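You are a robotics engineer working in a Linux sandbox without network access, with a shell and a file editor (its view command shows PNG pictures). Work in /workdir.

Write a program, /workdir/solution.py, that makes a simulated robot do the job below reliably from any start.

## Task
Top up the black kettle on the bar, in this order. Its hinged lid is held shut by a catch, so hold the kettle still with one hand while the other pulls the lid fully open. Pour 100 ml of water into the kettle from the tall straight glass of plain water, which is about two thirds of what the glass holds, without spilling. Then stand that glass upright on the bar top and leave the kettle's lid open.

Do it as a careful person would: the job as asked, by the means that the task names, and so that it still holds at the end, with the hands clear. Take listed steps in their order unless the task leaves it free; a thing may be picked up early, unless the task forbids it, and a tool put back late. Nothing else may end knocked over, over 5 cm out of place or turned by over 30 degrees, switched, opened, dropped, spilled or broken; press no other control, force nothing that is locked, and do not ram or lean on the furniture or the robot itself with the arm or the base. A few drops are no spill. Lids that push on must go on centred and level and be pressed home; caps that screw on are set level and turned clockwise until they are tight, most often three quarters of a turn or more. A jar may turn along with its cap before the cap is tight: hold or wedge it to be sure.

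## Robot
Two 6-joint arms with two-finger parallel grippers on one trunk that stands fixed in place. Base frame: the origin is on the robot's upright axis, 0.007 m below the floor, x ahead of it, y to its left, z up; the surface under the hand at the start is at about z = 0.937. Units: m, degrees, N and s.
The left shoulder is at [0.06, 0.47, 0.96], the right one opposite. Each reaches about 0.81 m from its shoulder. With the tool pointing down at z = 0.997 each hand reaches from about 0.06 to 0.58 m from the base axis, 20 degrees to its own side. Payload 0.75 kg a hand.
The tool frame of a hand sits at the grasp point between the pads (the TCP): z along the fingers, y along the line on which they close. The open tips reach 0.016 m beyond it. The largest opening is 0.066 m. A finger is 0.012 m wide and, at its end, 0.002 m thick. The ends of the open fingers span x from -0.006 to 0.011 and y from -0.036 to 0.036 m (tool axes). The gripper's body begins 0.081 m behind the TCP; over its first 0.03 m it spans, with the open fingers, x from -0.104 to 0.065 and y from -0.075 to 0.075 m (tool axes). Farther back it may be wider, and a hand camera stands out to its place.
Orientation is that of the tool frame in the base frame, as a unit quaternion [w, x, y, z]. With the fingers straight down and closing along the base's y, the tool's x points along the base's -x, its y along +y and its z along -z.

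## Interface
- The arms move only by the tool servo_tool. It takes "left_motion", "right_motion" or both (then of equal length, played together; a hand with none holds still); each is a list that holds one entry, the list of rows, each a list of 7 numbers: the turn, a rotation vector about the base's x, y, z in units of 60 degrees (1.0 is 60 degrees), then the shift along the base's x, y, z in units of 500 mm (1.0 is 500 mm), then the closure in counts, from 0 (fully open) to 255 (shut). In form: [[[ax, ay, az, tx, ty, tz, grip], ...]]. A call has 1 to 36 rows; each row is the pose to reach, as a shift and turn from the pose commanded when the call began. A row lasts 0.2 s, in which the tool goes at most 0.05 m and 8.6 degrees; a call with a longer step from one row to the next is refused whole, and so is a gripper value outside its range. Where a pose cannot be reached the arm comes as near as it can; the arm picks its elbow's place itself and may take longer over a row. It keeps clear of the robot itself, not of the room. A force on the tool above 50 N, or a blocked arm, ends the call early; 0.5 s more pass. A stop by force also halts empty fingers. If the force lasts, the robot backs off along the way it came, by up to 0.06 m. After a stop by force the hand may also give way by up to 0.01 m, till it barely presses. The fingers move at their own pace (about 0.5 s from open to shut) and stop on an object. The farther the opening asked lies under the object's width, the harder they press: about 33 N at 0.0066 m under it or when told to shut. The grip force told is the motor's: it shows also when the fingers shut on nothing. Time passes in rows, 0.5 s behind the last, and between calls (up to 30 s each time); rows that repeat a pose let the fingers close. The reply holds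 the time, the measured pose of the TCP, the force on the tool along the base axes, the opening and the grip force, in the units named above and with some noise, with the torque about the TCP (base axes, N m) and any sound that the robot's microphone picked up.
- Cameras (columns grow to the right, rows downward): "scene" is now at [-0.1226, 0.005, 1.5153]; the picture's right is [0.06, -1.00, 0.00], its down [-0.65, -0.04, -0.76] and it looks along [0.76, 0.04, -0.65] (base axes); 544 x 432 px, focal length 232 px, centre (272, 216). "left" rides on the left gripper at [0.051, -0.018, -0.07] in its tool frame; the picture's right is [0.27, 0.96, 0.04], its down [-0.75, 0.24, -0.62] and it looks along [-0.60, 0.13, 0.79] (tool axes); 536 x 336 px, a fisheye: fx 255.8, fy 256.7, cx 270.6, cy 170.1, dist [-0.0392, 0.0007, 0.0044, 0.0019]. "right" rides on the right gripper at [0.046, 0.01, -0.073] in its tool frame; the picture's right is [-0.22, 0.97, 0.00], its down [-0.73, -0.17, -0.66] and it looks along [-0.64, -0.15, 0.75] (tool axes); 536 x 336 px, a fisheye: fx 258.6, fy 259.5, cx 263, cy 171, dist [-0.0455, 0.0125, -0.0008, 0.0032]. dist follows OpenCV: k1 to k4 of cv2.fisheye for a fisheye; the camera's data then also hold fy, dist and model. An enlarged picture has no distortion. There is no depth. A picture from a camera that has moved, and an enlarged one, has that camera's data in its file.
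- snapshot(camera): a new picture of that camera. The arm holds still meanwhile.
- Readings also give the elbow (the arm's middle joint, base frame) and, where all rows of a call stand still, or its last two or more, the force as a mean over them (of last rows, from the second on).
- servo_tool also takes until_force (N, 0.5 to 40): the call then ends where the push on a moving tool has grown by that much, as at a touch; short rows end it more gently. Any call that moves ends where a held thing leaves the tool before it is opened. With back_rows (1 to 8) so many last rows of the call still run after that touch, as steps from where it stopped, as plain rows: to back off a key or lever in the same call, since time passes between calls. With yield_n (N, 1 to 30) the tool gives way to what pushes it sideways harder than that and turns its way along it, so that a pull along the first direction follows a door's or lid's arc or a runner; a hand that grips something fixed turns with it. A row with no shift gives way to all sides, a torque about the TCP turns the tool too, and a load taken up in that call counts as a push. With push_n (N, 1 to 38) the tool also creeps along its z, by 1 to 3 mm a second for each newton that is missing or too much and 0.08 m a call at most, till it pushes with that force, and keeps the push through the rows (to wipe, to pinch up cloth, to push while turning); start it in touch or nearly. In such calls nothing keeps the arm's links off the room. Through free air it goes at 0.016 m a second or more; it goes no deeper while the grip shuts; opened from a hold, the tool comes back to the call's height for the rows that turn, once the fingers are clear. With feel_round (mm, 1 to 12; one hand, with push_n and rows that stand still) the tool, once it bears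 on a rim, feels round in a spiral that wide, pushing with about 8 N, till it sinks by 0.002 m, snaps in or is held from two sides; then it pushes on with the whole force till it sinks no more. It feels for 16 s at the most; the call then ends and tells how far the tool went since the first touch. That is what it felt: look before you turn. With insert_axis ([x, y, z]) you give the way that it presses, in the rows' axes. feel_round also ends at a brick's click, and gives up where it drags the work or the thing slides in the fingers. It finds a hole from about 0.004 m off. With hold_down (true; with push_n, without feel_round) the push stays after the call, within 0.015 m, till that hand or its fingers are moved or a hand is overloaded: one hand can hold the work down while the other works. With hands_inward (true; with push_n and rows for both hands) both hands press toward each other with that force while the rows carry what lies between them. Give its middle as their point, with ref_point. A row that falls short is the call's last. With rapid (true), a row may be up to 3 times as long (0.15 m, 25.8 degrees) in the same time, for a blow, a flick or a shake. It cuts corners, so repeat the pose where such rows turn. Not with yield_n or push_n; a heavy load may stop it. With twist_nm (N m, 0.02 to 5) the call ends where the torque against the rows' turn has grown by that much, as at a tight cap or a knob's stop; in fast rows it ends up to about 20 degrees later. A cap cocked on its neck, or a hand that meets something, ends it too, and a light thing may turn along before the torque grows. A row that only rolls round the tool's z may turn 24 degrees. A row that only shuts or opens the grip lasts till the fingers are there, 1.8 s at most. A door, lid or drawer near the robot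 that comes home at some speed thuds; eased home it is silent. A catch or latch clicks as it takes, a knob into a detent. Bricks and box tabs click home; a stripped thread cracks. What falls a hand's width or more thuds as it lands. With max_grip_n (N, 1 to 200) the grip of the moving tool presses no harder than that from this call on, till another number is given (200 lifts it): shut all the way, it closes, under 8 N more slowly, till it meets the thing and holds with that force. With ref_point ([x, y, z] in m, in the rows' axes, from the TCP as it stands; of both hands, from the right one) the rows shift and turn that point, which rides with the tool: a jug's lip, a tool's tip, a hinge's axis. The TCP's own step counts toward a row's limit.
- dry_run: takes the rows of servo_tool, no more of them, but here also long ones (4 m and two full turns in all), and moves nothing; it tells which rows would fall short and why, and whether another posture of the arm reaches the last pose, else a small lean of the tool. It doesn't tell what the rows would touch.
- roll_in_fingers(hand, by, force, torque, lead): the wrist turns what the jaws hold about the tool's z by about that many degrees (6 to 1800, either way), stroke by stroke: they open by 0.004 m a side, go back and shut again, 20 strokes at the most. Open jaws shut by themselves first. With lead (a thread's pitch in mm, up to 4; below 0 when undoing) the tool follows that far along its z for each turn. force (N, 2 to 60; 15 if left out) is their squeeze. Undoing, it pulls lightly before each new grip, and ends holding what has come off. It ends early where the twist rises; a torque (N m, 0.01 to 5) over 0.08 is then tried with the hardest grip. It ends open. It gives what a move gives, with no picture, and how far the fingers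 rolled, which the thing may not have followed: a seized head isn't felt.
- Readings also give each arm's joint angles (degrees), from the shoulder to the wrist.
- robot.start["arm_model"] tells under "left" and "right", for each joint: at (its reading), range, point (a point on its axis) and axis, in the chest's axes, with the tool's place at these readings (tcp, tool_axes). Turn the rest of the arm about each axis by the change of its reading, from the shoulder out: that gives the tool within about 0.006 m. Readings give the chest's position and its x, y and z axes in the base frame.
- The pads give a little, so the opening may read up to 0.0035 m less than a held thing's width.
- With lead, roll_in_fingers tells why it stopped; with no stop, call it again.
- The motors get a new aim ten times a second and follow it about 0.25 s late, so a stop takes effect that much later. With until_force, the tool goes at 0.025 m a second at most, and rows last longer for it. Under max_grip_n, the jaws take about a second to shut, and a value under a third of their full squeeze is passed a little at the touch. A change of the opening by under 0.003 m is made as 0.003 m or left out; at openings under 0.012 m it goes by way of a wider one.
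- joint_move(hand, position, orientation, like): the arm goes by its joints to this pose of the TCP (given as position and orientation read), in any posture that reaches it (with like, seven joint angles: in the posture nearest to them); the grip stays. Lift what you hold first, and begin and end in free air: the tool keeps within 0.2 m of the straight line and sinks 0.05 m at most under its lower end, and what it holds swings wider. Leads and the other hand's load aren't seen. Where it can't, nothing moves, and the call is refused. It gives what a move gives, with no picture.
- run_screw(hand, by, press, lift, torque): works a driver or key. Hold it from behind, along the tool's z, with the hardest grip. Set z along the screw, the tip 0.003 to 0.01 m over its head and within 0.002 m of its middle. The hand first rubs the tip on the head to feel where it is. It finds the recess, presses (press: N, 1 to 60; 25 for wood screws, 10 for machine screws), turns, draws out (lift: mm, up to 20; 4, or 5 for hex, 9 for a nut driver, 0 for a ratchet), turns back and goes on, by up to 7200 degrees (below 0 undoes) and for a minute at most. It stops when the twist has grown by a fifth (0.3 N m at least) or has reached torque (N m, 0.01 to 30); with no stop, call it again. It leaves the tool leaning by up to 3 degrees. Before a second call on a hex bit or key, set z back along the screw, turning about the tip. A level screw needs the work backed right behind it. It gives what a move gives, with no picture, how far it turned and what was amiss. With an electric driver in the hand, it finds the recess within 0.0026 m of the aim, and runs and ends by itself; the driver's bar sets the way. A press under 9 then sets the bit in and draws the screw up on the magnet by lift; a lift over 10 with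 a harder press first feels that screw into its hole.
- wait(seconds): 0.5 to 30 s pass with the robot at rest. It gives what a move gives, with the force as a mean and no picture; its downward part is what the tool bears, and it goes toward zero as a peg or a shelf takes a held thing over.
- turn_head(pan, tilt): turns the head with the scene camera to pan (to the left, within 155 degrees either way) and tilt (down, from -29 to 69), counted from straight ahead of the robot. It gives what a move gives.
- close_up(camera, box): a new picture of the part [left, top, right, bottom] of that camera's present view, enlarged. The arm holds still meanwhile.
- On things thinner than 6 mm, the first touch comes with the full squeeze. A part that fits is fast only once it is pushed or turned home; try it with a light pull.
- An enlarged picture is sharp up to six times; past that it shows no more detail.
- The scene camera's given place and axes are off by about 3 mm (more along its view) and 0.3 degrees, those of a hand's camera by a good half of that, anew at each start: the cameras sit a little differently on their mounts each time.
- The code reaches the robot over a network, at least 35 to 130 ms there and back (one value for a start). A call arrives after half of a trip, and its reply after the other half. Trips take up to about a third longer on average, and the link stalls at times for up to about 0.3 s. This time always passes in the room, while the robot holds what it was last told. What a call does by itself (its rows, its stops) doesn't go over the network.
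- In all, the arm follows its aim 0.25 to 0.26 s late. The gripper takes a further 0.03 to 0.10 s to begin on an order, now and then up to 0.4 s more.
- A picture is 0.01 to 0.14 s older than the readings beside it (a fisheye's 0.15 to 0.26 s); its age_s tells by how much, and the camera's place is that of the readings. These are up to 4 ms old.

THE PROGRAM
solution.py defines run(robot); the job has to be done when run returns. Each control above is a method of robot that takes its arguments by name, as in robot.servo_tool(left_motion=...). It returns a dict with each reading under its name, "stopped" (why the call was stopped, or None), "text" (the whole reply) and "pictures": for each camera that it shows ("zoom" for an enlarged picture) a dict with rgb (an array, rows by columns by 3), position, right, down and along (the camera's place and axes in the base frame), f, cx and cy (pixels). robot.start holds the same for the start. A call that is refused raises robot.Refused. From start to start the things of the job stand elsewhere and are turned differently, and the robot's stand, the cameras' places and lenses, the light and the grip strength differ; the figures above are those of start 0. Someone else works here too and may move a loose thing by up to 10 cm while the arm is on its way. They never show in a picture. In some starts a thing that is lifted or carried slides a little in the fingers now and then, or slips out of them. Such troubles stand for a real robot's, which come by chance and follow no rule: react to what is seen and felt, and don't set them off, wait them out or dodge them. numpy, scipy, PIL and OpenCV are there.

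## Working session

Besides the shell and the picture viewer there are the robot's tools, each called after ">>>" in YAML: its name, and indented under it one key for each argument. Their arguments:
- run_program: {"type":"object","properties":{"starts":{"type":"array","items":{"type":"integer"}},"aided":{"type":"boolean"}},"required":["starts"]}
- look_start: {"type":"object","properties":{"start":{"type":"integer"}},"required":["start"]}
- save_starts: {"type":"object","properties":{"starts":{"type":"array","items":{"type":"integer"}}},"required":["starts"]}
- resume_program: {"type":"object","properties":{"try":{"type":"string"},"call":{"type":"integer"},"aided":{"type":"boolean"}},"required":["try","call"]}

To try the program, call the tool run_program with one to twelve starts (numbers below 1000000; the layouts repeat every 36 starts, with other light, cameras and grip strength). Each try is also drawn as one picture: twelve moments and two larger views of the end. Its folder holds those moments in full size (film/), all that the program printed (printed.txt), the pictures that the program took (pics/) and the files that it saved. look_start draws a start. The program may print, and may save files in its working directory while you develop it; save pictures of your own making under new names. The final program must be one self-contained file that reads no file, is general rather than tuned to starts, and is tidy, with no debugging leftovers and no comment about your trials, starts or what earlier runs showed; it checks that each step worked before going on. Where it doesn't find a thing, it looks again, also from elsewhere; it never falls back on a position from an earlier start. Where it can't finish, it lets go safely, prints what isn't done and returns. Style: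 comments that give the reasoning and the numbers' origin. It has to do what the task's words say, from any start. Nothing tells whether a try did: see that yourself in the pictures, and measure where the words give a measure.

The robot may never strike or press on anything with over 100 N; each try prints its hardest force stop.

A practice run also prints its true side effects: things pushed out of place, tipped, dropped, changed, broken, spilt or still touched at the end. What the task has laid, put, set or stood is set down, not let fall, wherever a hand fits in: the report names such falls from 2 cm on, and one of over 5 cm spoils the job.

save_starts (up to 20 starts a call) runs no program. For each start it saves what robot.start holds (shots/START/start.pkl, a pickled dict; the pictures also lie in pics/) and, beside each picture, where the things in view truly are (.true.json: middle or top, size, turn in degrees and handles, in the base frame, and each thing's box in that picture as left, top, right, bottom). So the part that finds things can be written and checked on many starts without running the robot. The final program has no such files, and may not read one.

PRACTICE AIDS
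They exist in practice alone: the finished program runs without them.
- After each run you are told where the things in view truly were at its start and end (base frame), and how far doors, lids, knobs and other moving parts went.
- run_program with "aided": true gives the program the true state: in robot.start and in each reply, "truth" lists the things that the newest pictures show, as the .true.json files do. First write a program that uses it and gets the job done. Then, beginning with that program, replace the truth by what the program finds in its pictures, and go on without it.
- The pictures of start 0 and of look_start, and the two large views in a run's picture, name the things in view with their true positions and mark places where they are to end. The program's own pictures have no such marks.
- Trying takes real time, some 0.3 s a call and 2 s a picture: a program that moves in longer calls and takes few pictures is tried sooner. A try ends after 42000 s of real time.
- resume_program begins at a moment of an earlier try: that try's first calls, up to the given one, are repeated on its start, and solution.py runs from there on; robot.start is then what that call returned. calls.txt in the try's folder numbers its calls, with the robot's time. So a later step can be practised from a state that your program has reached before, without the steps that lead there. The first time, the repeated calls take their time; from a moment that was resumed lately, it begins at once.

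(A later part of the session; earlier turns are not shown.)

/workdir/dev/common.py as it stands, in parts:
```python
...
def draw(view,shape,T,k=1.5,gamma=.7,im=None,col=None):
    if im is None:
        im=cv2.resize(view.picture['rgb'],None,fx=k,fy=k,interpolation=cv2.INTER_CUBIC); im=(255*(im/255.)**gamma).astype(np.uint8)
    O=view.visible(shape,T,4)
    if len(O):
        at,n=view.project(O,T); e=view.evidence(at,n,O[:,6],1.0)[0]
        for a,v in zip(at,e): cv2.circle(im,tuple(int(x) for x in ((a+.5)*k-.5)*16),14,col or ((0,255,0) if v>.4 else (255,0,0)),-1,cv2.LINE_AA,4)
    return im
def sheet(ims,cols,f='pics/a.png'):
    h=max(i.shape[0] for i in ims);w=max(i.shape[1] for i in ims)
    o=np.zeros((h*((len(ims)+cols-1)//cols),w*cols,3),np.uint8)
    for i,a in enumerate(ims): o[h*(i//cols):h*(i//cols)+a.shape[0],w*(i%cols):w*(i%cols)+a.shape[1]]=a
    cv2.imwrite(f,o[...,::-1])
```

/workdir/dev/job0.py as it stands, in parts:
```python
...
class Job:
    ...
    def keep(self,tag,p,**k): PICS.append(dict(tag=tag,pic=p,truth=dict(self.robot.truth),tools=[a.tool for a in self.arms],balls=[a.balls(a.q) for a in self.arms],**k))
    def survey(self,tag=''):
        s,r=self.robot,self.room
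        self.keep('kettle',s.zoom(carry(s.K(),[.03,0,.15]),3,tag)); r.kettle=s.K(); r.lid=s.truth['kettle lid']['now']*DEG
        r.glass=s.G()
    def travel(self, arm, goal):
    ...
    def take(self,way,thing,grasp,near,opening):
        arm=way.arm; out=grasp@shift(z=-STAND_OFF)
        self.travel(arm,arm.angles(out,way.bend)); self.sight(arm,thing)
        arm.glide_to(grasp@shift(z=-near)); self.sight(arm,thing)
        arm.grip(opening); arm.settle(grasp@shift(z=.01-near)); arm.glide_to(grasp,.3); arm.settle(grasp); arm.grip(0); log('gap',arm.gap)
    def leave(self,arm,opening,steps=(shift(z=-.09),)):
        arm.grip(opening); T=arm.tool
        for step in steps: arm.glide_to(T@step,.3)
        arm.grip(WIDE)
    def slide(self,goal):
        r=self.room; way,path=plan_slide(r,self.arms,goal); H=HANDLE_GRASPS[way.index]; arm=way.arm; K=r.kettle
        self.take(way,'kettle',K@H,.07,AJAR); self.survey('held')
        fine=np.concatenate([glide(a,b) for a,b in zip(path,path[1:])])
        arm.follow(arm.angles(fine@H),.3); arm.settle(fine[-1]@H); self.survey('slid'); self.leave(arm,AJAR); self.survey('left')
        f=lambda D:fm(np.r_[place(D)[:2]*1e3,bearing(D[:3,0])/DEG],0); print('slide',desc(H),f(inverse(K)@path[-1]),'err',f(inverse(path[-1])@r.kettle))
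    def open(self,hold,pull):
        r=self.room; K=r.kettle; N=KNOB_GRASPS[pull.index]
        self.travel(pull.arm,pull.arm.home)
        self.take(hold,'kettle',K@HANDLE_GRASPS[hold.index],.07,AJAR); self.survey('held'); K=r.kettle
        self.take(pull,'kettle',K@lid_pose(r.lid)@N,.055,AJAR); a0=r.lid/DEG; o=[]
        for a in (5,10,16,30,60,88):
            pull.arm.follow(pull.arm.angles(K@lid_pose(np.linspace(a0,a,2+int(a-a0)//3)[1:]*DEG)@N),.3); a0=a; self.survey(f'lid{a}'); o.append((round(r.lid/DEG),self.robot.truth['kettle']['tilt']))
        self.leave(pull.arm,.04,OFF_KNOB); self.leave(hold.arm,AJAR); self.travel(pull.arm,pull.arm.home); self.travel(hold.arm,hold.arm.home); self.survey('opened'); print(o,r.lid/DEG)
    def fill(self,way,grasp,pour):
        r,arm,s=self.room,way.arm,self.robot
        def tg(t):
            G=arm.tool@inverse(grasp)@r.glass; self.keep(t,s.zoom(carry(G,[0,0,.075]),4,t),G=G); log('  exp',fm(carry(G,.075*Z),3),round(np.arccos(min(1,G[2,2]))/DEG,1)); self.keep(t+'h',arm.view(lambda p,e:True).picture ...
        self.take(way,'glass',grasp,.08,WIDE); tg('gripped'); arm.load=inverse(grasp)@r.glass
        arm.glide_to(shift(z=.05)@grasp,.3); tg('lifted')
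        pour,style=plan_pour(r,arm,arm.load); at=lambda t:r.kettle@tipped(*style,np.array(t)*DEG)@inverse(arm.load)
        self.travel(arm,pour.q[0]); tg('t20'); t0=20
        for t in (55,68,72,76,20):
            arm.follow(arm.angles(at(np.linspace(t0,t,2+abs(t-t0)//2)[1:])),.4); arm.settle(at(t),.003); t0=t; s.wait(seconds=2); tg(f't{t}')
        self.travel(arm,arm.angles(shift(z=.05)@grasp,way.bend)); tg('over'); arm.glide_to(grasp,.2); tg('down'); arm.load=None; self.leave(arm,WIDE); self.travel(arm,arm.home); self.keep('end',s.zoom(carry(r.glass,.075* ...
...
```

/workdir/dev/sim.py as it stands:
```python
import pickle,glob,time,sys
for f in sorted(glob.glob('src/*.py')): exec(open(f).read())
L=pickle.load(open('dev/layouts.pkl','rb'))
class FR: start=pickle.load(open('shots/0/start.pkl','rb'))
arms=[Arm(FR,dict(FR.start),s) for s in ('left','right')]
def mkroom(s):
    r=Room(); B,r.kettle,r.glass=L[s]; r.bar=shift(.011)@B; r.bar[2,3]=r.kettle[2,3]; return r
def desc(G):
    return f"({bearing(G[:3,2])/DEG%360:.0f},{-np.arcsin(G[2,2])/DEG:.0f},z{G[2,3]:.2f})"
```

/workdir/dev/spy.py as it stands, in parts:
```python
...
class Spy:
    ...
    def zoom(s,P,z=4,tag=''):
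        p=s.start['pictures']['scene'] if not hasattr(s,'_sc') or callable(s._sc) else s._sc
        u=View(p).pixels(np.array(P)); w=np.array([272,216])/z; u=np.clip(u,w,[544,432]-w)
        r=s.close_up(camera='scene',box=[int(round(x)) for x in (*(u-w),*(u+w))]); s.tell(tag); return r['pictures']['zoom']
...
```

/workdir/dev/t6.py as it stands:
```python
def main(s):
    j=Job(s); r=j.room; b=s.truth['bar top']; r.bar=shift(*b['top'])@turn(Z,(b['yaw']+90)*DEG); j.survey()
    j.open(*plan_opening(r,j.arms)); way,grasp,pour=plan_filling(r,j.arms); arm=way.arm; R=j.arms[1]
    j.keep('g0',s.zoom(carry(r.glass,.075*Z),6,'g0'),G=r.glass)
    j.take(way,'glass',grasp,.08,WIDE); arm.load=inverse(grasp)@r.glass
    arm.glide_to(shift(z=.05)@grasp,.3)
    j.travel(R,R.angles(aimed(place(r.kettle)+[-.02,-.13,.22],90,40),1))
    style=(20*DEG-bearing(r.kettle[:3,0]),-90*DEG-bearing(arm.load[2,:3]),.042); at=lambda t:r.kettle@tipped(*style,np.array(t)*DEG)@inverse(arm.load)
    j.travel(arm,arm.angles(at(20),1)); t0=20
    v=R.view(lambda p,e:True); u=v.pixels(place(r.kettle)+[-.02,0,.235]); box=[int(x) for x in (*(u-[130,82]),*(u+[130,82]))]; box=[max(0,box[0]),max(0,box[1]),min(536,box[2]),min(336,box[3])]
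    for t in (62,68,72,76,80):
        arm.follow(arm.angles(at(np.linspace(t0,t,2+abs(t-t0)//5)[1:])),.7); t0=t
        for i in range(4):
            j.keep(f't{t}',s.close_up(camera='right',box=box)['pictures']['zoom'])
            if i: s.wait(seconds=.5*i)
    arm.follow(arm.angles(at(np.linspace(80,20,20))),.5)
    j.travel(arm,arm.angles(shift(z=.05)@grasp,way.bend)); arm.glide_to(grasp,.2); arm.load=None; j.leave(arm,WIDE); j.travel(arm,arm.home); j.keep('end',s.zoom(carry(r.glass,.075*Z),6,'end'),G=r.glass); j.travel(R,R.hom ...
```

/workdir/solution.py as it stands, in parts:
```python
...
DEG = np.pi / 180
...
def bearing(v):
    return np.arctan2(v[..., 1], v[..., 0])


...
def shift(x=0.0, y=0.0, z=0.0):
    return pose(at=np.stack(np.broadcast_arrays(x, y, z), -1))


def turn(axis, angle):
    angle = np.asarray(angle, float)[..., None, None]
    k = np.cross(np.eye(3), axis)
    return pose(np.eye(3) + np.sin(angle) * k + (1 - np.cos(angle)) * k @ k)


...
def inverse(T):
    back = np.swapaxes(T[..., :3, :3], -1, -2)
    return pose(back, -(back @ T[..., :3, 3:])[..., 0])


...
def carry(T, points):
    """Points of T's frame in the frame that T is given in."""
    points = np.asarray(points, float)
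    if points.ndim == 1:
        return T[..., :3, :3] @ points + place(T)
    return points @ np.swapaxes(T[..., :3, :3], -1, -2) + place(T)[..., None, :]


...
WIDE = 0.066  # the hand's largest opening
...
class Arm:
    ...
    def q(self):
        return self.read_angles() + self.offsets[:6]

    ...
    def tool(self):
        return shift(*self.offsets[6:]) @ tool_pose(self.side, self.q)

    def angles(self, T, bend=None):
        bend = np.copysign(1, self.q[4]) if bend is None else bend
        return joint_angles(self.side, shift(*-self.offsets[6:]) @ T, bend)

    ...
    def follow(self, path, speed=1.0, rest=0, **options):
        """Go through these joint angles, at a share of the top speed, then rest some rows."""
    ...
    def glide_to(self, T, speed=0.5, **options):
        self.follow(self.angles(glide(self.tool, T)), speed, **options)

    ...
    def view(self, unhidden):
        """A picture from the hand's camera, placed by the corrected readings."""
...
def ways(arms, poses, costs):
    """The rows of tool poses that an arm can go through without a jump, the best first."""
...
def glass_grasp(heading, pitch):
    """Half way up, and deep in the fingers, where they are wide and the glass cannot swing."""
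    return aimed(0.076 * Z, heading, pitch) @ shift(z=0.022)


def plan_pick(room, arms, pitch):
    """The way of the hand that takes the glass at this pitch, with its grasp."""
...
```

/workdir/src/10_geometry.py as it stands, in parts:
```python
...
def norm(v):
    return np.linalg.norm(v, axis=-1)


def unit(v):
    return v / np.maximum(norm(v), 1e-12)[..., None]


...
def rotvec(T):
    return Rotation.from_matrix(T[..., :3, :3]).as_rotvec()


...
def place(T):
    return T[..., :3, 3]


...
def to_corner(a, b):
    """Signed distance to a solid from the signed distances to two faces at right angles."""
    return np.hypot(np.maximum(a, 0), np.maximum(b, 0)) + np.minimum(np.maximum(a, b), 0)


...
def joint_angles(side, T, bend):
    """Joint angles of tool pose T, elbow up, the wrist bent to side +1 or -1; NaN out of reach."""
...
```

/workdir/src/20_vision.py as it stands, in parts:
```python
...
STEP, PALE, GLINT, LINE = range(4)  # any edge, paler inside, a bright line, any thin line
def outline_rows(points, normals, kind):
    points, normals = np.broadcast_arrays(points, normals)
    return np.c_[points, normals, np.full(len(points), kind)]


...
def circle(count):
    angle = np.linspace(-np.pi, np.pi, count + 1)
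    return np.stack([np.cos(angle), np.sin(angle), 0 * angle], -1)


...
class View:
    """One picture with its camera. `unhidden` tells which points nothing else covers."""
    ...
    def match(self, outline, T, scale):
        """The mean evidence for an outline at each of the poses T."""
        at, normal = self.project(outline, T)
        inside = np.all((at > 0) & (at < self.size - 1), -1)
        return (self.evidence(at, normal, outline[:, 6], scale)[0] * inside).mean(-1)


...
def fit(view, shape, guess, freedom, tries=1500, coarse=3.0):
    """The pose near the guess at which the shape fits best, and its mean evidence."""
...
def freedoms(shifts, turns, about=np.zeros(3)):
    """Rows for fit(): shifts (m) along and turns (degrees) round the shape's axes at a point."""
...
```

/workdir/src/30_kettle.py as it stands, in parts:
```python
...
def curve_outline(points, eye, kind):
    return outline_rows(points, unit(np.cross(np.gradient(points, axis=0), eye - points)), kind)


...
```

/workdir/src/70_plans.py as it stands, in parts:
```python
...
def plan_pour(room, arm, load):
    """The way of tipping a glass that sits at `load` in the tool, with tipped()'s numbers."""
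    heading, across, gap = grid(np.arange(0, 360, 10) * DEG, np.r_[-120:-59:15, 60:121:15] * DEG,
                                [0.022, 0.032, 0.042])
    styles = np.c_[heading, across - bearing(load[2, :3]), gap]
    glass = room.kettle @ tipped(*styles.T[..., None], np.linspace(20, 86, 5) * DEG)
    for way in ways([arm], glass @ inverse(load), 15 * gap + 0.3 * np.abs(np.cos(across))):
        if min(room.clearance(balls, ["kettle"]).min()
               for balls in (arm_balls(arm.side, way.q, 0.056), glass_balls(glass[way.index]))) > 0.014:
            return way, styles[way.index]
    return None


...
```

```bash
cd /workdir && python3 - <<'E'
s=open('src/70_plans.py').read()
s=s.replace("np.r_[-120:-59:15, 60:121:15] * DEG,\n                                [0.022, 0.032, 0.042])","np.r_[-80:-39:10, 40:81:10] * DEG,\n                                [0.022, 0.032, 0.042])")
s=s.replace("15 * gap + 0.3 * np.abs(np.cos(across))","15 * gap")
open('src/70_plans.py','w').write(s)
s=open('dev/t6.py').read()
s=s.replace("    j.open(*plan","    j.slide(r.kettle@shift(-.04)@turn(Z,-20*DEG)@shift(.04)); j.travel(j.arms[1],j.arms[1].home)\n    j.open(*plan")
s=s.replace("[-.02,-.13,.22],90,40","[-.12,-.13,.22],45,40").replace("style=(20*DEG-bearing(r.kettle[:3,0]),-90*DEG-bearing(arm.load[2,:3]),.042);","pour,style=plan_pour(r,arm,arm.load); print(style[0]/DEG+bearing(r.kettle[:3,0])/DEG,style[2]);").replace("arm.angles(at(20),1)","pour.q[0]")
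open('dev/t6.py','w').write(s)
E
cat src/*.py dev/spy.py dev/job0.py dev/t6.py > solution.py
```

```text
(no output)
```

>>> run_program:
  starts: [19]
  aided: true

```text
start 19: the program ran to its end; ended at 273 s after 158 calls; force stops 0; side effects: none; picture: runs/013_start19/film.png
truly, at the start (base frame, m): kettle middle [0.422, 0.005, 1.021], turned -94.0 degrees; kettle lid middle [0.424, 0.033, 1.122], turned to -0.0 degrees (shut 0.0, open 82.0); tall glass middle [0.416, 0.39, 0.998], turned 4.0 degrees; bar top top [0.651, 0.189, 0.923], turned -87.0 degrees; light switch rocker middle [0.563, -0.577, 1.286], turned to 7.0 degrees (shut -7.0, open 7.0); top left bar cupboard drawer middle [0.506, 0.481, 0.771], slid to 0.0 (shut 0.0, open 0.455)
truly, at the end (base frame, m): kettle middle [0.394, 0.01, 1.021], turned -112.0 degrees; kettle lid middle [0.386, -0.011, 1.18], turned to 81.9 degrees (shut 0.0, open 82.0); tall glass middle [0.423, 0.384, 0.998], turned 0.0 degrees; bar top top [0.651, 0.189, 0.923], turned -87.0 degrees; light switch rocker middle [0.563, -0.577, 1.286], turned to 7.0 degrees (shut -7.0, open 7.0); top left bar cupboard drawer middle [0.506, 0.481, 0.771], slid to 0.0 (shut 0.0, open 0.455)
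truly, parts that move: kettle lid turns from 0 (shut) to 82 (open) degrees: -0 at the start, -0 to 82 on the way, 81.9 at the end; light switch rocker turns from -7 (shut) to 7 (open) degrees: 7 at the start, 7 to 7 on the way, 7 at the end; top left bar cupboard drawer slides from 0 (shut) to 455 (open) mm: 0 at the start, 0 to 0 on the way, 0 at the end; kettle switch turns from 0 (shut) to 14 (open) degrees: -0 at the start, -0 to -0 on the way, 0 at the end; right bar cupboard drawer slides from 0 (shut) to 455 (open) mm: 0 at the start, 0 to 0 on the way, 0 at the end; gift box lid turns from 0 (shut) to 170 (open) degrees: -0 at the start, -0 to -0 on the way, -0 at the end; second left bar cupboard drawer slides from 0 (shut) to 455 (open) mm: 0 at the start, 0 to 0 on the way, 0 at the end
slide (180,12,z0.09) [-2 -14 -20] err [4 -5 2]
[(5, 0), (10, 0), (16, 0), (30, 0), (60, 0), (82, 1)] 81.9
-32.0 0.032
```

```bash
cd /workdir && python3 - <<'E'
exec(open('dev/common.py').read())
P=pickle.load(open('runs/013_start19/pics.pkl','rb'))
Q=[p for p in P if p['tag'][0]=='t']
sheet([Q[i]['pic']['rgb'] for i in (7,8,10,11,12,14,15,16,18,19)]+[P[-2]['pic']['rgb'],P[-1]['pic']['rgb']],4)
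E
```

```text
(no output)
```

View /workdir/pics/a.png

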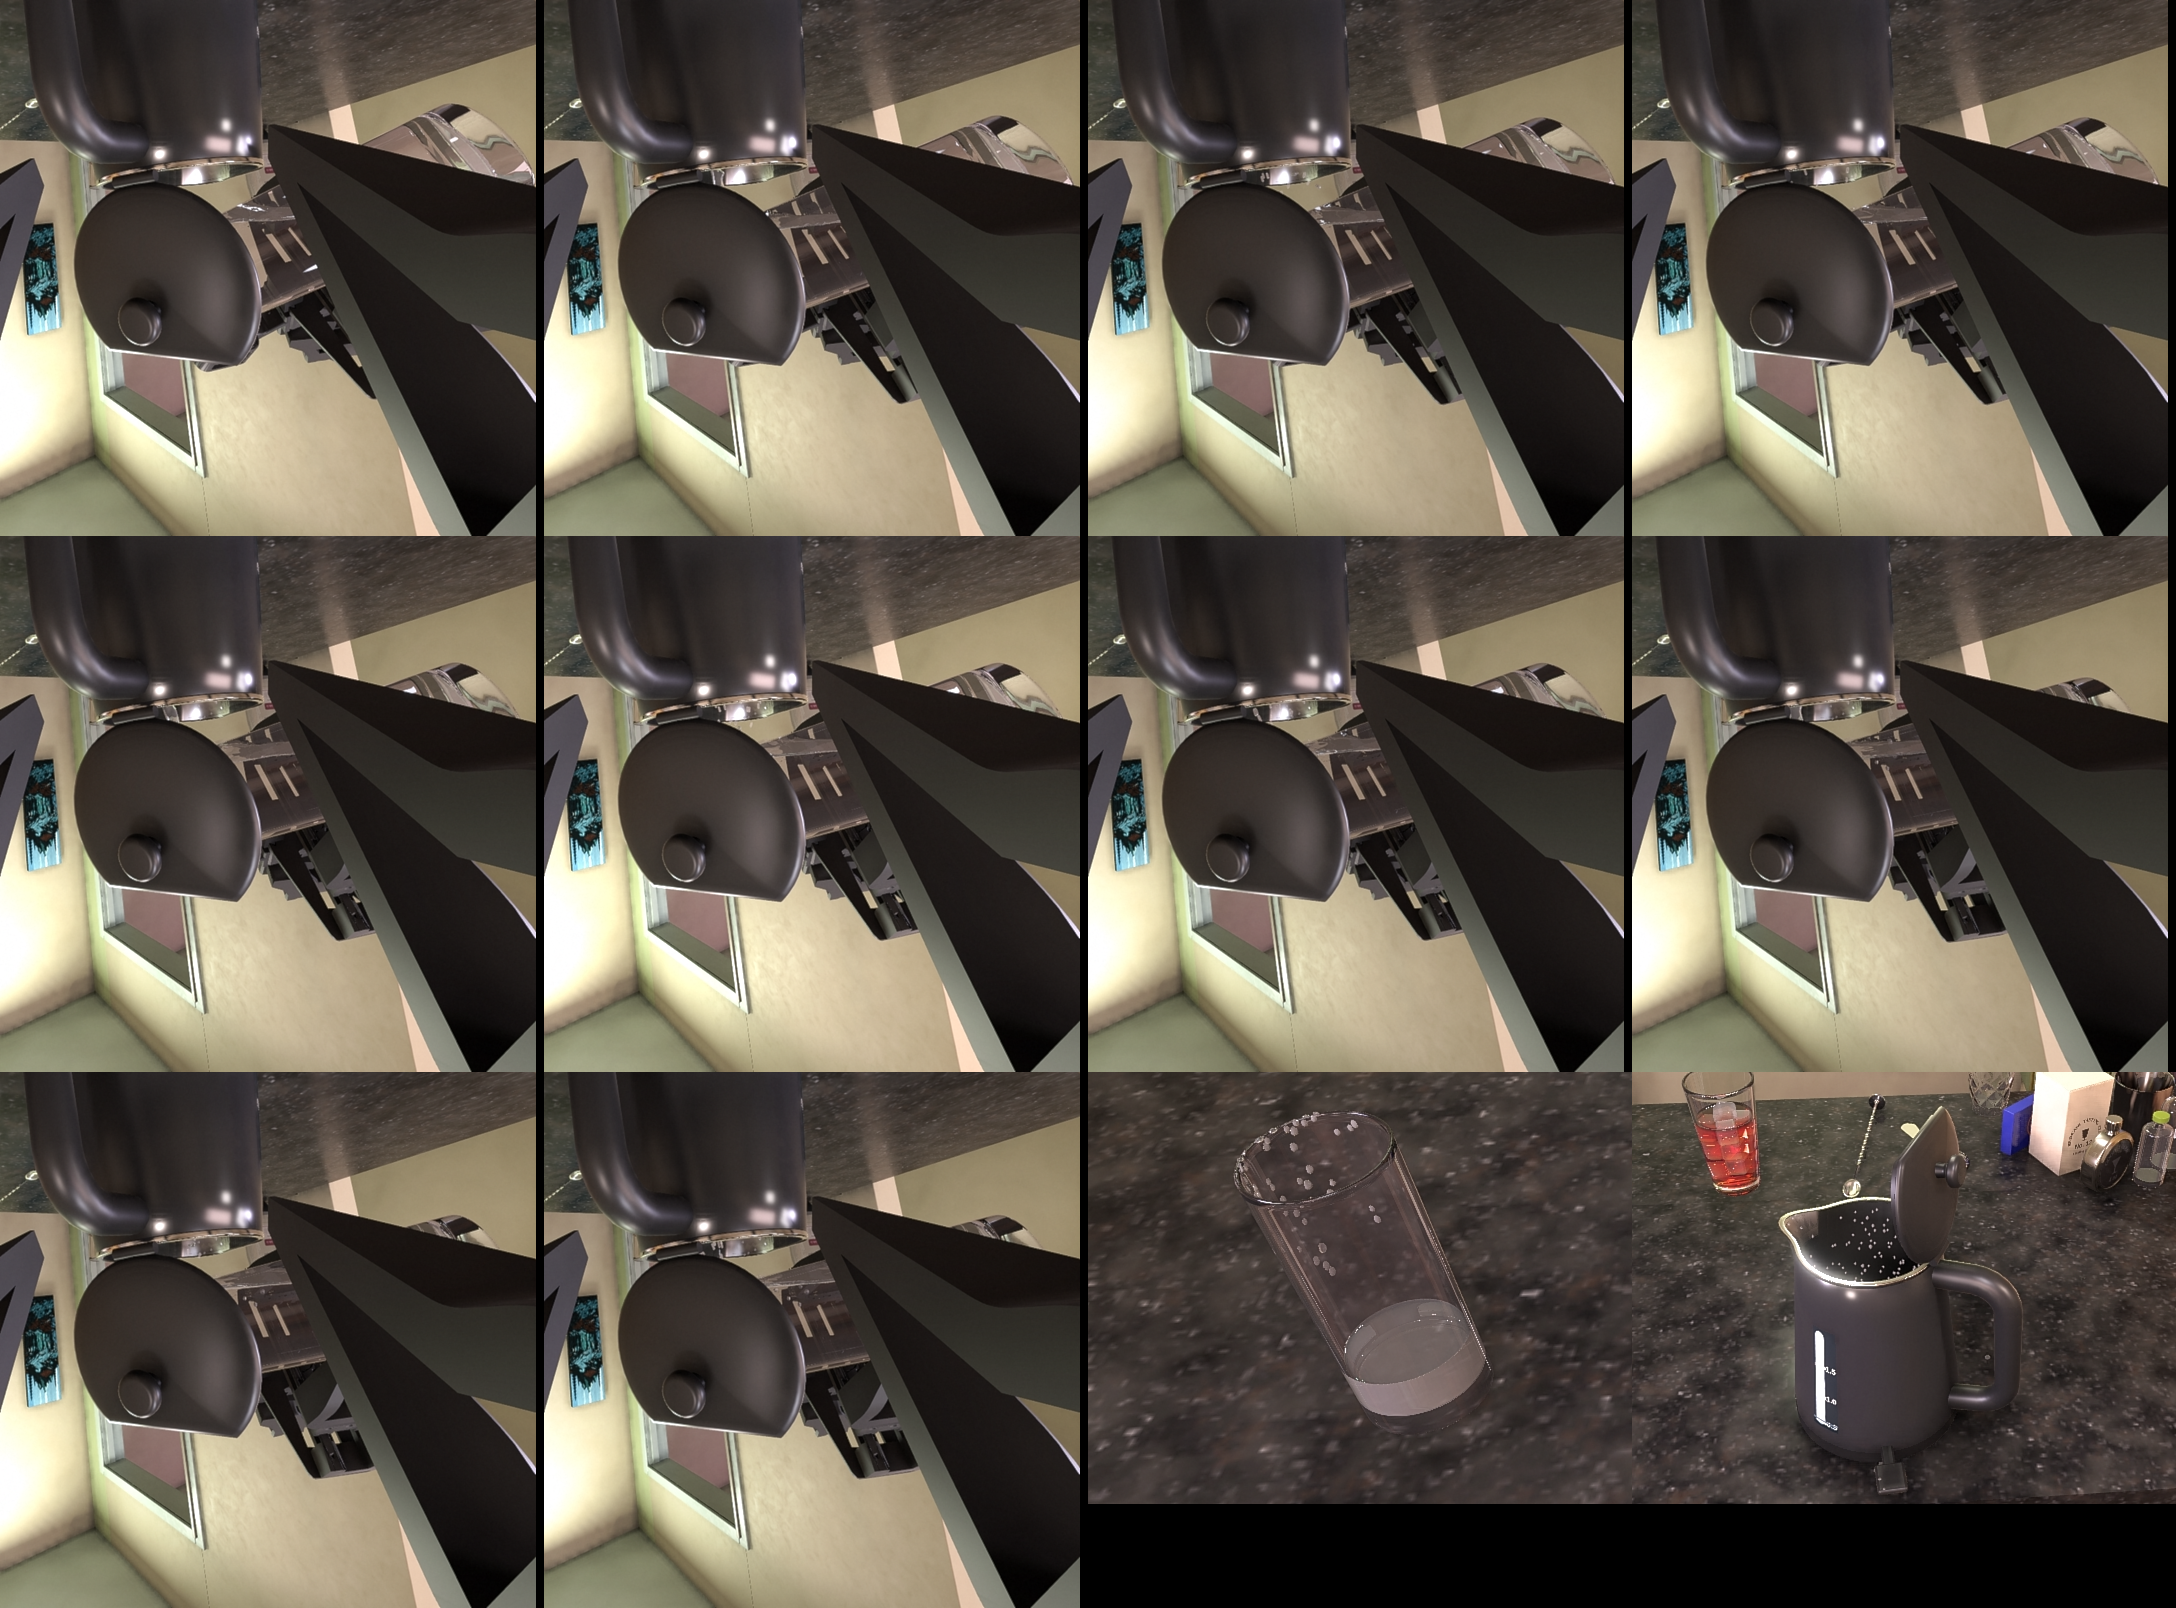

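```bash
cd /workdir && cat > dev/t7.py <<'E'

def main(s):
    j=Job(s); r=j.room; b=s.truth['bar top']; r.bar=shift(*b['top'])@turn(Z,(b['yaw']+90)*DEG); j.survey()
    way,grasp=plan_pick(r,j.arms,18); arm=way.arm
    j.keep('g0',s.zoom(carry(r.glass,.075*Z),6,'g0'),G=r.glass)
    j.take(way,'glass',grasp,.08,WIDE); arm.load=inverse(grasp)@r.glass
    arm.glide_to(shift(z=.05)@grasp,.3)
    def shots(t):
        G=arm.tool@arm.load; s.wait(seconds=2); j.keep(t+'h',arm.view(lambda p,e:True).picture,G=G); j.keep(t,s.zoom(carry(G,.075*Z),6,t),G=G)
    shots('lifted')
    show=shift(.28,.12,1.2)@turn(Z,-95*DEG)@glass_grasp(0,18)
    j.travel(arm,arm.angles(show,1)); shots('show')
    G=arm.tool@arm.load; j.keep('rim',s.zoom(carry(G,.15*Z),10,'rim'),G=G); j.keep('foot',s.zoom(carry(G,.01*Z),10,'rim'),G=G)
    at=lambda t:shift(.45,.25,1.07)@turn(Z,-60*DEG)@turn(X,np.array(t)*DEG)@shift(z=-.1)@glass_grasp(0,18)
    w=ways([arm],at(np.linspace(0,84,8))[None],0.0)[0]
    j.travel(arm,w.q[0])
    for t in (72,76,80):
        arm.follow(arm.angles(at(np.linspace(0,60,20))),.5); arm.follow(arm.angles(at(np.linspace(60,t,20))),.5); s.wait(seconds=4); shots(f't{t}')
        arm.follow(arm.angles(at(np.linspace(t,0,20))),.5); shots(f'after{t}')
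    j.travel(arm,arm.angles(shift(z=.05)@grasp,way.bend)); arm.glide_to(grasp,.2); arm.load=None; j.leave(arm,WIDE); j.travel(arm,arm.home); j.keep('end',s.zoom(carry(r.glass,.075*Z),6,'end'),G=r.glass)
    print(s.truth['tall glass'],s.truth['kettle'])
E
cat src/*.py dev/spy.py dev/job0.py dev/t7.py > solution.py
```

```text
(no output)
```

>>> run_program:
  starts: [19]
  aided: true

```text
start 19: the program ran to its end; ended at 188 s after 83 calls; force stops 0; side effects: spilled 93 ml or g; something was spilt; picture: runs/014_start19/film.png
truly, at the start (base frame, m): kettle middle [0.422, 0.005, 1.021], turned -94.0 degrees; kettle lid middle [0.424, 0.033, 1.122], turned to -0.0 degrees (shut 0.0, open 82.0); tall glass middle [0.416, 0.39, 0.998], turned 4.0 degrees; bar top top [0.651, 0.189, 0.923], turned -87.0 degrees; light switch rocker middle [0.563, -0.577, 1.286], turned to 7.0 degrees (shut -7.0, open 7.0); top left bar cupboard drawer middle [0.506, 0.481, 0.771], slid to 0.0 (shut 0.0, open 0.455)
truly, at the end (base frame, m): kettle middle [0.422, 0.005, 1.021], turned -94.0 degrees; kettle lid middle [0.424, 0.033, 1.122], turned to -0.0 degrees (shut 0.0, open 82.0); tall glass middle [0.413, 0.391, 0.998], turned 5.0 degrees; bar top top [0.651, 0.189, 0.923], turned -87.0 degrees; light switch rocker middle [0.563, -0.577, 1.286], turned to 7.0 degrees (shut -7.0, open 7.0); top left bar cupboard drawer middle [0.506, 0.481, 0.771], slid to 0.0 (shut 0.0, open 0.455)
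truly, parts that move: kettle lid turns from 0 (shut) to 82 (open) degrees: -0 at the start, -0 to -0 on the way, -0 at the end; light switch rocker turns from -7 (shut) to 7 (open) degrees: 7 at the start, 7 to 7 on the way, 7 at the end; top left bar cupboard drawer slides from 0 (shut) to 455 (open) mm: 0 at the start, 0 to 0 on the way, 0 at the end; kettle switch turns from 0 (shut) to 14 (open) degrees: -0 at the start, -0 to -0 on the way, 0 at the end; second left bar cupboard drawer slides from 0 (shut) to 455 (open) mm: 0 at the start, 0 to 0 on the way, 0 at the end; right bar cupboard drawer slides from 0 (shut) to 455 (open) mm: 0 at the start, 0 to 0 on the way, 0 at the end
{'name': 'tall glass', 'centre': [0.413, 0.391, 0.998], 'size': [0.064, 0.062, 0.15], 'yaw': 5.0, 'tilt': 0, 'foot_top_z': [0.923, 1.073]} {'name': 'kettle', 'centre': [0.422, 0.005, 1.021], 'size': [0.219, 0.156, 0.196], 'yaw': -94.0, 'tilt': 0, 'foot_top_z': [0.923, 1.119], 'handles': [[0.415, -0.088, 1.036]]}
```

```bash
cd /workdir; grep TRUTH runs/014_start19/log.txt | sed 's/K \[.*lid//' | tail -7; python3 - <<'E'
exec(open('dev/common.py').read())
P={p['tag']:p for p in pickle.load(open('runs/014_start19/pics.pkl','rb'))}
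sheet([P[t]['pic']['rgb'] for t in ('show','rim','foot','g0','end','after80h')],3)
E
```

```text
TRUTH t72  -0.0 G [0.468, 0.263, 1.055] 72
TRUTH after72  -0.0 G [0.449, 0.253, 1.039] 1
TRUTH t76  -0.0 G [0.468, 0.263, 1.056] 76
TRUTH after76  -0.0 G [0.451, 0.253, 1.04] 1
TRUTH t80  -0.0 G [0.469, 0.262, 1.059] 80
TRUTH after80  -0.0 G [0.449, 0.252, 1.041] 1
TRUTH end  -0.0 G [0.413, 0.391, 0.998] 0
```

View /workdir/pics/a.png

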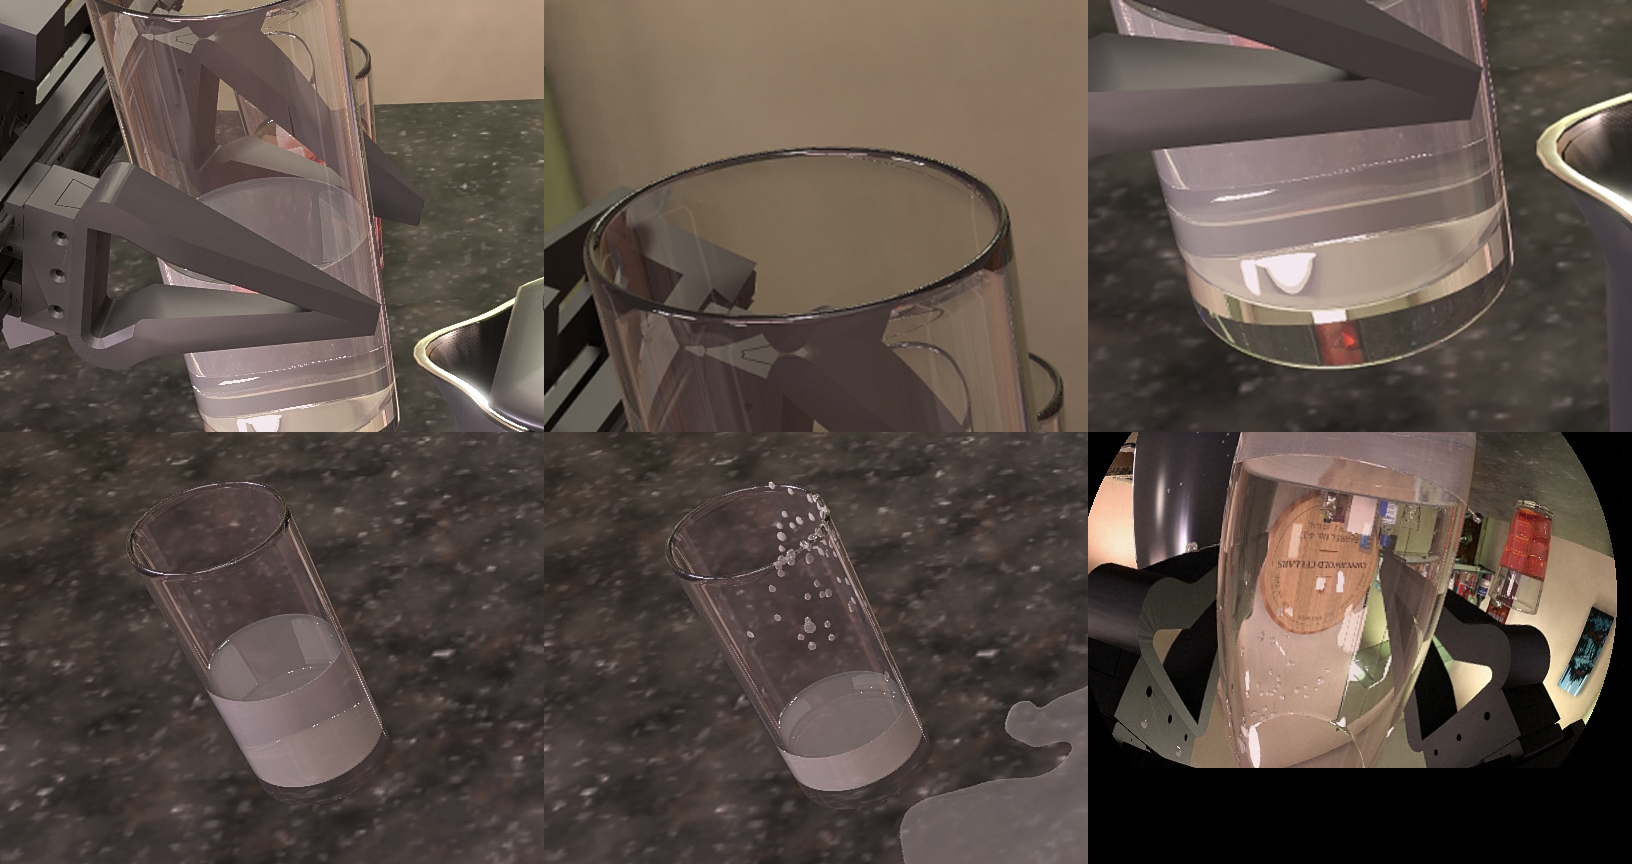

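```bash
cd /workdir && cat > src/40_glass.py <<'E'
# ---------------------------------------------------------------- the glass
# Its frame: the origin under the middle of its foot, z along its axis. Sizes (m) as fitted
# to enlarged pictures.
GLASS_HEIGHT, GLASS_FLOOR, GLASS_WALL = 0.15, 0.015, 0.0018
USUAL_LEVEL = 0.0715  # 150 ml, of which the task's 100 ml are two thirds


def glass_radius(z):
    return np.interp(z, [0, GLASS_HEIGHT], [0.0297, 0.0315])


def to_glass(p):
    return to_corner(norm(p[..., :2]) - glass_radius(p[..., 2]),
                     np.abs(p[..., 2] - GLASS_HEIGHT / 2) - GLASS_HEIGHT / 2)


def glass_arc(eye, z, kind, near=(-1, 1), inset=0.0, outward=1, up=Z):
    """The part of a ring round the glass, level to `up`, whose cosine to the eye is in `near`."""
    around = circle(150)
    ring = around * (glass_radius(z) - inset)
    rows = curve_outline(ring + (z - ring @ up / up[2])[:, None] * Z, eye, kind)
    rows[:, 3:6] *= outward * np.sign(rows[:, 5:6])
    cosine = around @ unit(eye * [1, 1, 0])
    return rows[(cosine >= near[0]) & (cosine <= near[1])]


def glass_sides(eye, low, high, kind):
    z = np.arange(low, high, 0.0012)[:, None]
    grazing = np.arccos(np.minimum(1, glass_radius(z[:, 0]) / norm(eye[:2])))
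    outs = (turn(Z, bearing(eye) + side * grazing)[:, :3, 0] for side in (1, -1))
    return np.concatenate([outline_rows(out * glass_radius(z) + z * Z, out, kind) for out in outs])


def glass_shape(level):
    """The function that gives the standing glass's outline; the water is a pale body."""
    return lambda eye: np.r_[
        glass_arc(eye, GLASS_HEIGHT - 0.001, LINE, inset=GLASS_WALL / 2),
        glass_arc(eye, level, PALE, (0.3, 1)), glass_arc(eye, level, PALE, (-1, -0.3), GLASS_WALL),
        glass_arc(eye, GLASS_FLOOR, PALE, (0.2, 1), outward=-1), glass_arc(eye, 0, STEP, (0.3, 1)),
        glass_sides(eye, GLASS_FLOOR, level - 0.002, PALE), glass_sides(eye, level + 0.004, 0.146, LINE)]


def held_glass_shape(eye):
    """The outline that the camera of the holding hand sees, from beside the glass's foot."""
    return np.r_[glass_arc(eye, GLASS_HEIGHT - 0.001, LINE, inset=GLASS_WALL / 2),
                 glass_sides(eye, 0.005, 0.146, LINE)]


E
cat > dev/g5.py <<'E'
exec(open('dev/common.py').read()); exec(open('dev/sim.py').read())
from scipy.signal import find_peaks
ims=[]
def peaks(v,T,sc,inset,near=(.45,1),kind=STEP):
    eye=carry(inverse(T),v.eye); zs=np.arange(.018,.09,.0002)
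    m=np.array([v.match(glass_arc(eye,z,kind,near,inset,up=T[2,:3]),T,sc) for z in zs]); i=find_peaks(m,distance=8)[0]; i=i[np.argsort(-m[i])][:3]
    return [(round(zs[k]*1e3,1),round(m[k],2)) for k in i]
for run,tags in (('011_start26','liftedh overh end'),('014_start19','g0 liftedh showh after72h after76h after80h end')):
    P={p['tag']:p for p in pickle.load(open(f'runs/{run}/pics.pkl','rb'))}
    for t in tags.split():
        p=P[t]; v=View(p['pic'])
        if t[-1]=='h':
            tool=p['tools'][0]; G=p['G']@turn(Z,bearing((inverse(p['G'])@tool)[:3,2]))
            T,m=fit(v,held_glass_shape,G,freedoms([.003,.002,.004],[.7,2,0],.076*Z),600)
            D=inverse(G)@T; pk=peaks(v,T,1.5,.0006,(.6,1))
            print(t,round(m,2),(carry(D,.076*Z)-.076*Z)*1e3,rotvec(D)/DEG,np.array(pk).tolist(),carry(inverse(T),v.eye)*1e3)
            ims.append(draw(v,lambda e:np.r_[held_glass_shape(e),glass_arc(e,pk[0][0]/1e3,STEP,(.5,1),.0006,up=T[2,:3])],T,1.3)[:,130:630])
        else:
            m,l,T=max([(fit(v,glass_shape(l),p['G'],freedoms(.004,[.3,.3,0]),200)[1],l,fit(v,glass_shape(l),p['G'],freedoms(.004,[.3,.3,0]),200)[0]) for l in np.arange(.026,.078,.003)],key=lambda x:x[0])
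            print(t,round(m,2),(place(T)-place(p['G']))*1e3,np.array(peaks(v,T,1,.0006,kind=PALE)).tolist(),np.array(peaks(v,T,1,.0024,(-1,-.4),PALE))[:1].tolist())
sheet(ims[:2]+ims[3:],3)
E
python3 dev/g5.py
```

```text
liftedh 0.73 [-1.   1.9 -0.9] [-0.3 -0.7  0. ] [[70.4, 0.59], [39.0, 0.37], [41.4, 0.29]] [-66.1  -9.1  45.3]
overh 0.71 [-0.7  2.9 -1.2] [-0.2 -0.8  0. ] [[54.4, 0.63], [38.2, 0.38], [39.8, 0.37]] [-66.1  -9.   45.5]
end 0.73 [-2.1 -1.8 -0.4] [[56.4, 0.58], [43.0, 0.18], [83.6, 0.14]] [[55.4, 0.81]]
g0 0.69 [-1.7  0.6  0.5] [[74.0, 0.59], [49.6, 0.16], [45.2, 0.09]] [[73.2, 0.86]]
liftedh 0.79 [-0.8 -0.5  0.8] [-0.9  0.4 -0. ] [[70.8, 0.61], [45.8, 0.44], [38.8, 0.42]] [-65.7  -8.7  44.1]
showh 0.72 [-0.8 -0.5  1. ] [-0.6  0.6 -0. ] [[70.6, 0.63], [68.8, 0.59], [38.2, 0.5]] [-65.7  -8.7  43.6]
after72h 0.71 [-0.9 -1.  -0.4] [-0.6  0.1 -0. ] [[64.0, 0.57], [49.0, 0.42], [43.2, 0.35]] [-65.7  -8.6  45.7]
after76h 0.72 [-1.  -0.2 -0.4] [-0.6  0.2  0. ] [[50.4, 0.58], [48.0, 0.45], [42.8, 0.34]] [-65.7  -8.6  45.2]
after80h 0.71 [-1.2  0.2 -0.3] [-0.5  0.3  0. ] [[36.8, 0.51], [41.8, 0.44], [84.8, 0.3]] [-65.7  -8.7  45.3]
end 0.66 [-4.5  0.9  1.7] [[38.4, 0.62], [83.0, 0.23], [78.4, 0.16]] [[38.2, 0.82]]
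```

View /workdir/pics/a.png

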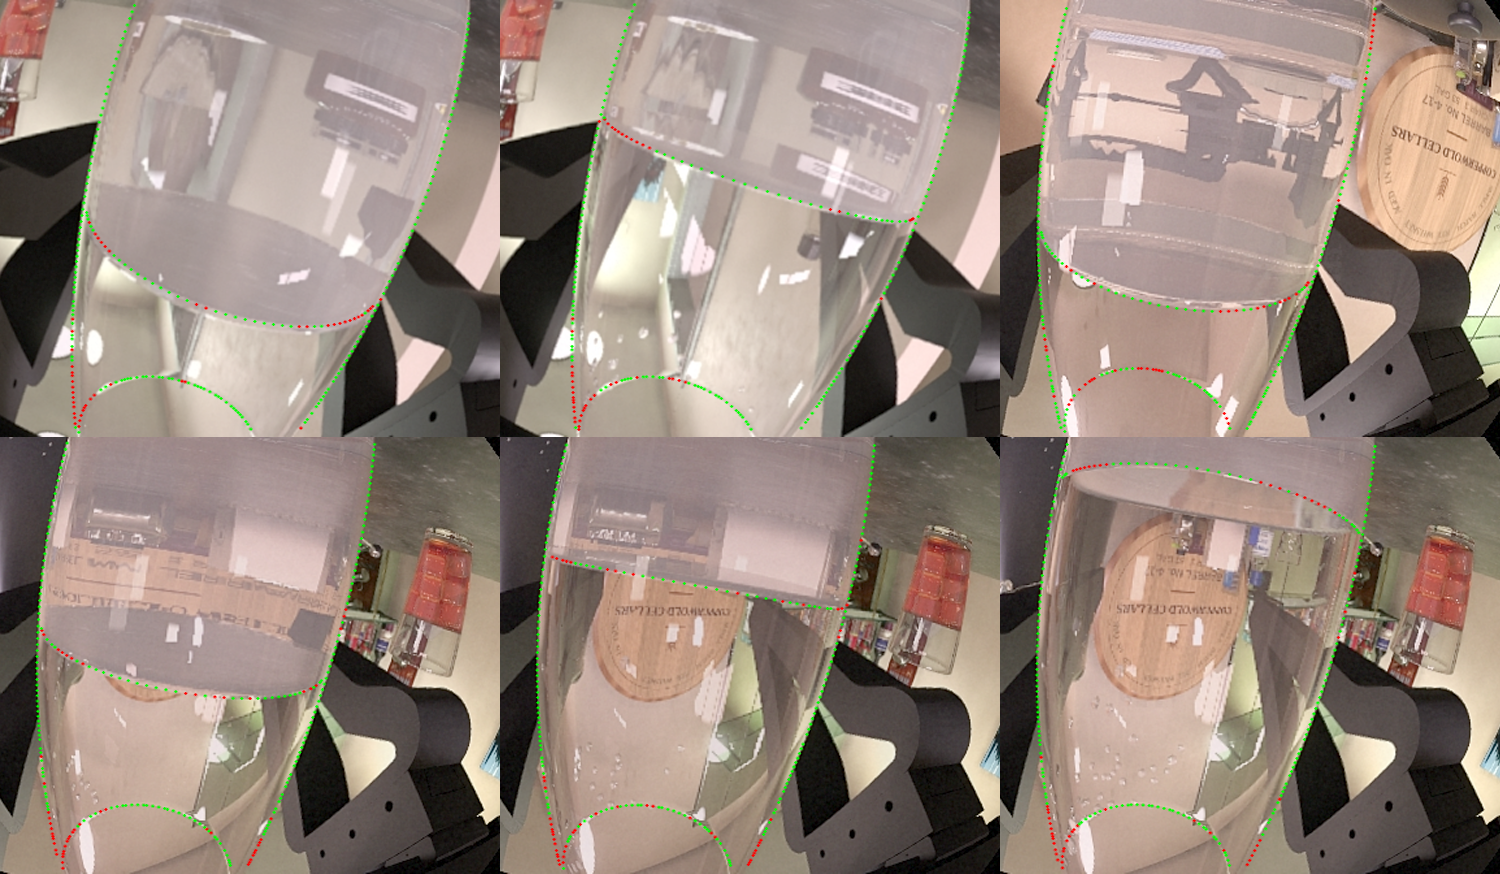

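```bash
cd /workdir
grep look runs/013_start19/log.txt; grep look runs/014_start19/log.txt; python3 - <<'E'
exec(open('dev/common.py').read()); exec(open('dev/sim.py').read())
P=pickle.load(open('runs/013_start19/pics.pkl','rb'))
h=[p for p in P if p['tag']=='hglass']; pitch=-np.arcsin(h[-1]['tools'][0][2,2])/DEG; print(pitch,bearing(h[-1]['tools'][0][:3,2])/DEG)
for p in [p for p in P if p['tag'][0]=='t'][3::4]:
    G=p['tools'][0]@inverse(glass_grasp(0,18)); g=p['truth']['tall glass']; print(p['tag'],(g['centre']-carry(G,.075*Z))*1e3,g['tilt'],round(np.arccos(G[2,2])/DEG,1),joint_angles('left',p['tools'][0],1)/DEG)
print(joint_angles('left',h[-1]['tools'][0],-1)/DEG)
P2=pickle.load(open('runs/014_start19/pics.pkl','rb'))
h+=[p for p in P2 if p['tag']=='hglass']
sheet([draw(View(p['pic']),glass_shape(.0725),p['T'],1.3)[:,130:630] for p in h],4)
E
```

```text
look right kettle 0.79 [-2.2 4.4 -2.4] [-0.2 0.0 -0.0 -0.2 1.0 0.1] [0.6 -1.2 0.0]
look right kettle 0.78 [0.4 -0.1 -1.9] [-0.2 0.0 -0.0 -0.3 1.2 0.2] [1.4 -0.9 1.1]
look right kettle 0.78 [-1.8 2.7 0.3] [-0.2 -0.0 -0.0 -0.3 1.2 0.2] [-1.6 -1.4 1.2]
look right kettle 0.76 [0.7 -0.1 -1.8] [-0.3 -0.0 -0.0 -0.4 1.2 0.1] [-1.2 -0.6 2.7]
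look left kettle 0.38 [-5.6 -5.3 -6.5] [-0.2 0.0 0.0 1.3 -1.2 0.1] [-0.1 -0.5 -0.7]
look left kettle 0.38 [2.1 1.8 0.2] [-0.2 0.0 0.0 1.3 -1.3 0.3] [-1.2 1.9 -0.9]
look left glass 0.46 [-0.9 -2.2 -6.7] [-0.3 0.2 -0.1 1.4 -0.9 0.2] [-0.8 3.1 4.2]
look left glass 0.42 [0.2 -0.8 -0.5] [-0.3 0.2 -0.1 1.4 -0.9 0.2] [-1.1 3.8 4.6]
look left glass 0.7 [-1.8 4.0 -8.1] [-0.3 0.0 0.0 2.3 -0.2 3.7] [-0.9 -0.9 0.3]
look left glass 0.72 [0.6 1.5 -1.1] [-0.4 0.0 0.0 2.2 -0.1 4.0] [-1.4 -2.4 1.2]
17.304247553445304 0.03521360790693869
t62 [-2.8 -9.4 -8.6] 63 61.9 [-37.   14.   70.4 -54.6  91.5  16.4]
t68 [ -3.2 -10.1  -9. ] 69 68.0 [-36.7  17.8  64.6 -55.7  96.3   9.8]
t72 [-3.2 -9.6 -9.5] 73 72.1 [-36.7  20.5  60.1 -56.6  99.6   4.9]
t76 [-3.3 -9.1 -9.5] 77 75.5 [-36.6  22.5  57.  -57.8 101.9   1. ]
t80 [-4.5 -9.7 -9. ] 81 80.0 [-36.4  25.8  51.5 -59.5 105.4  -4.8]
[-36.4 -33.9 156.  -74.5 -36.   58.4]
```

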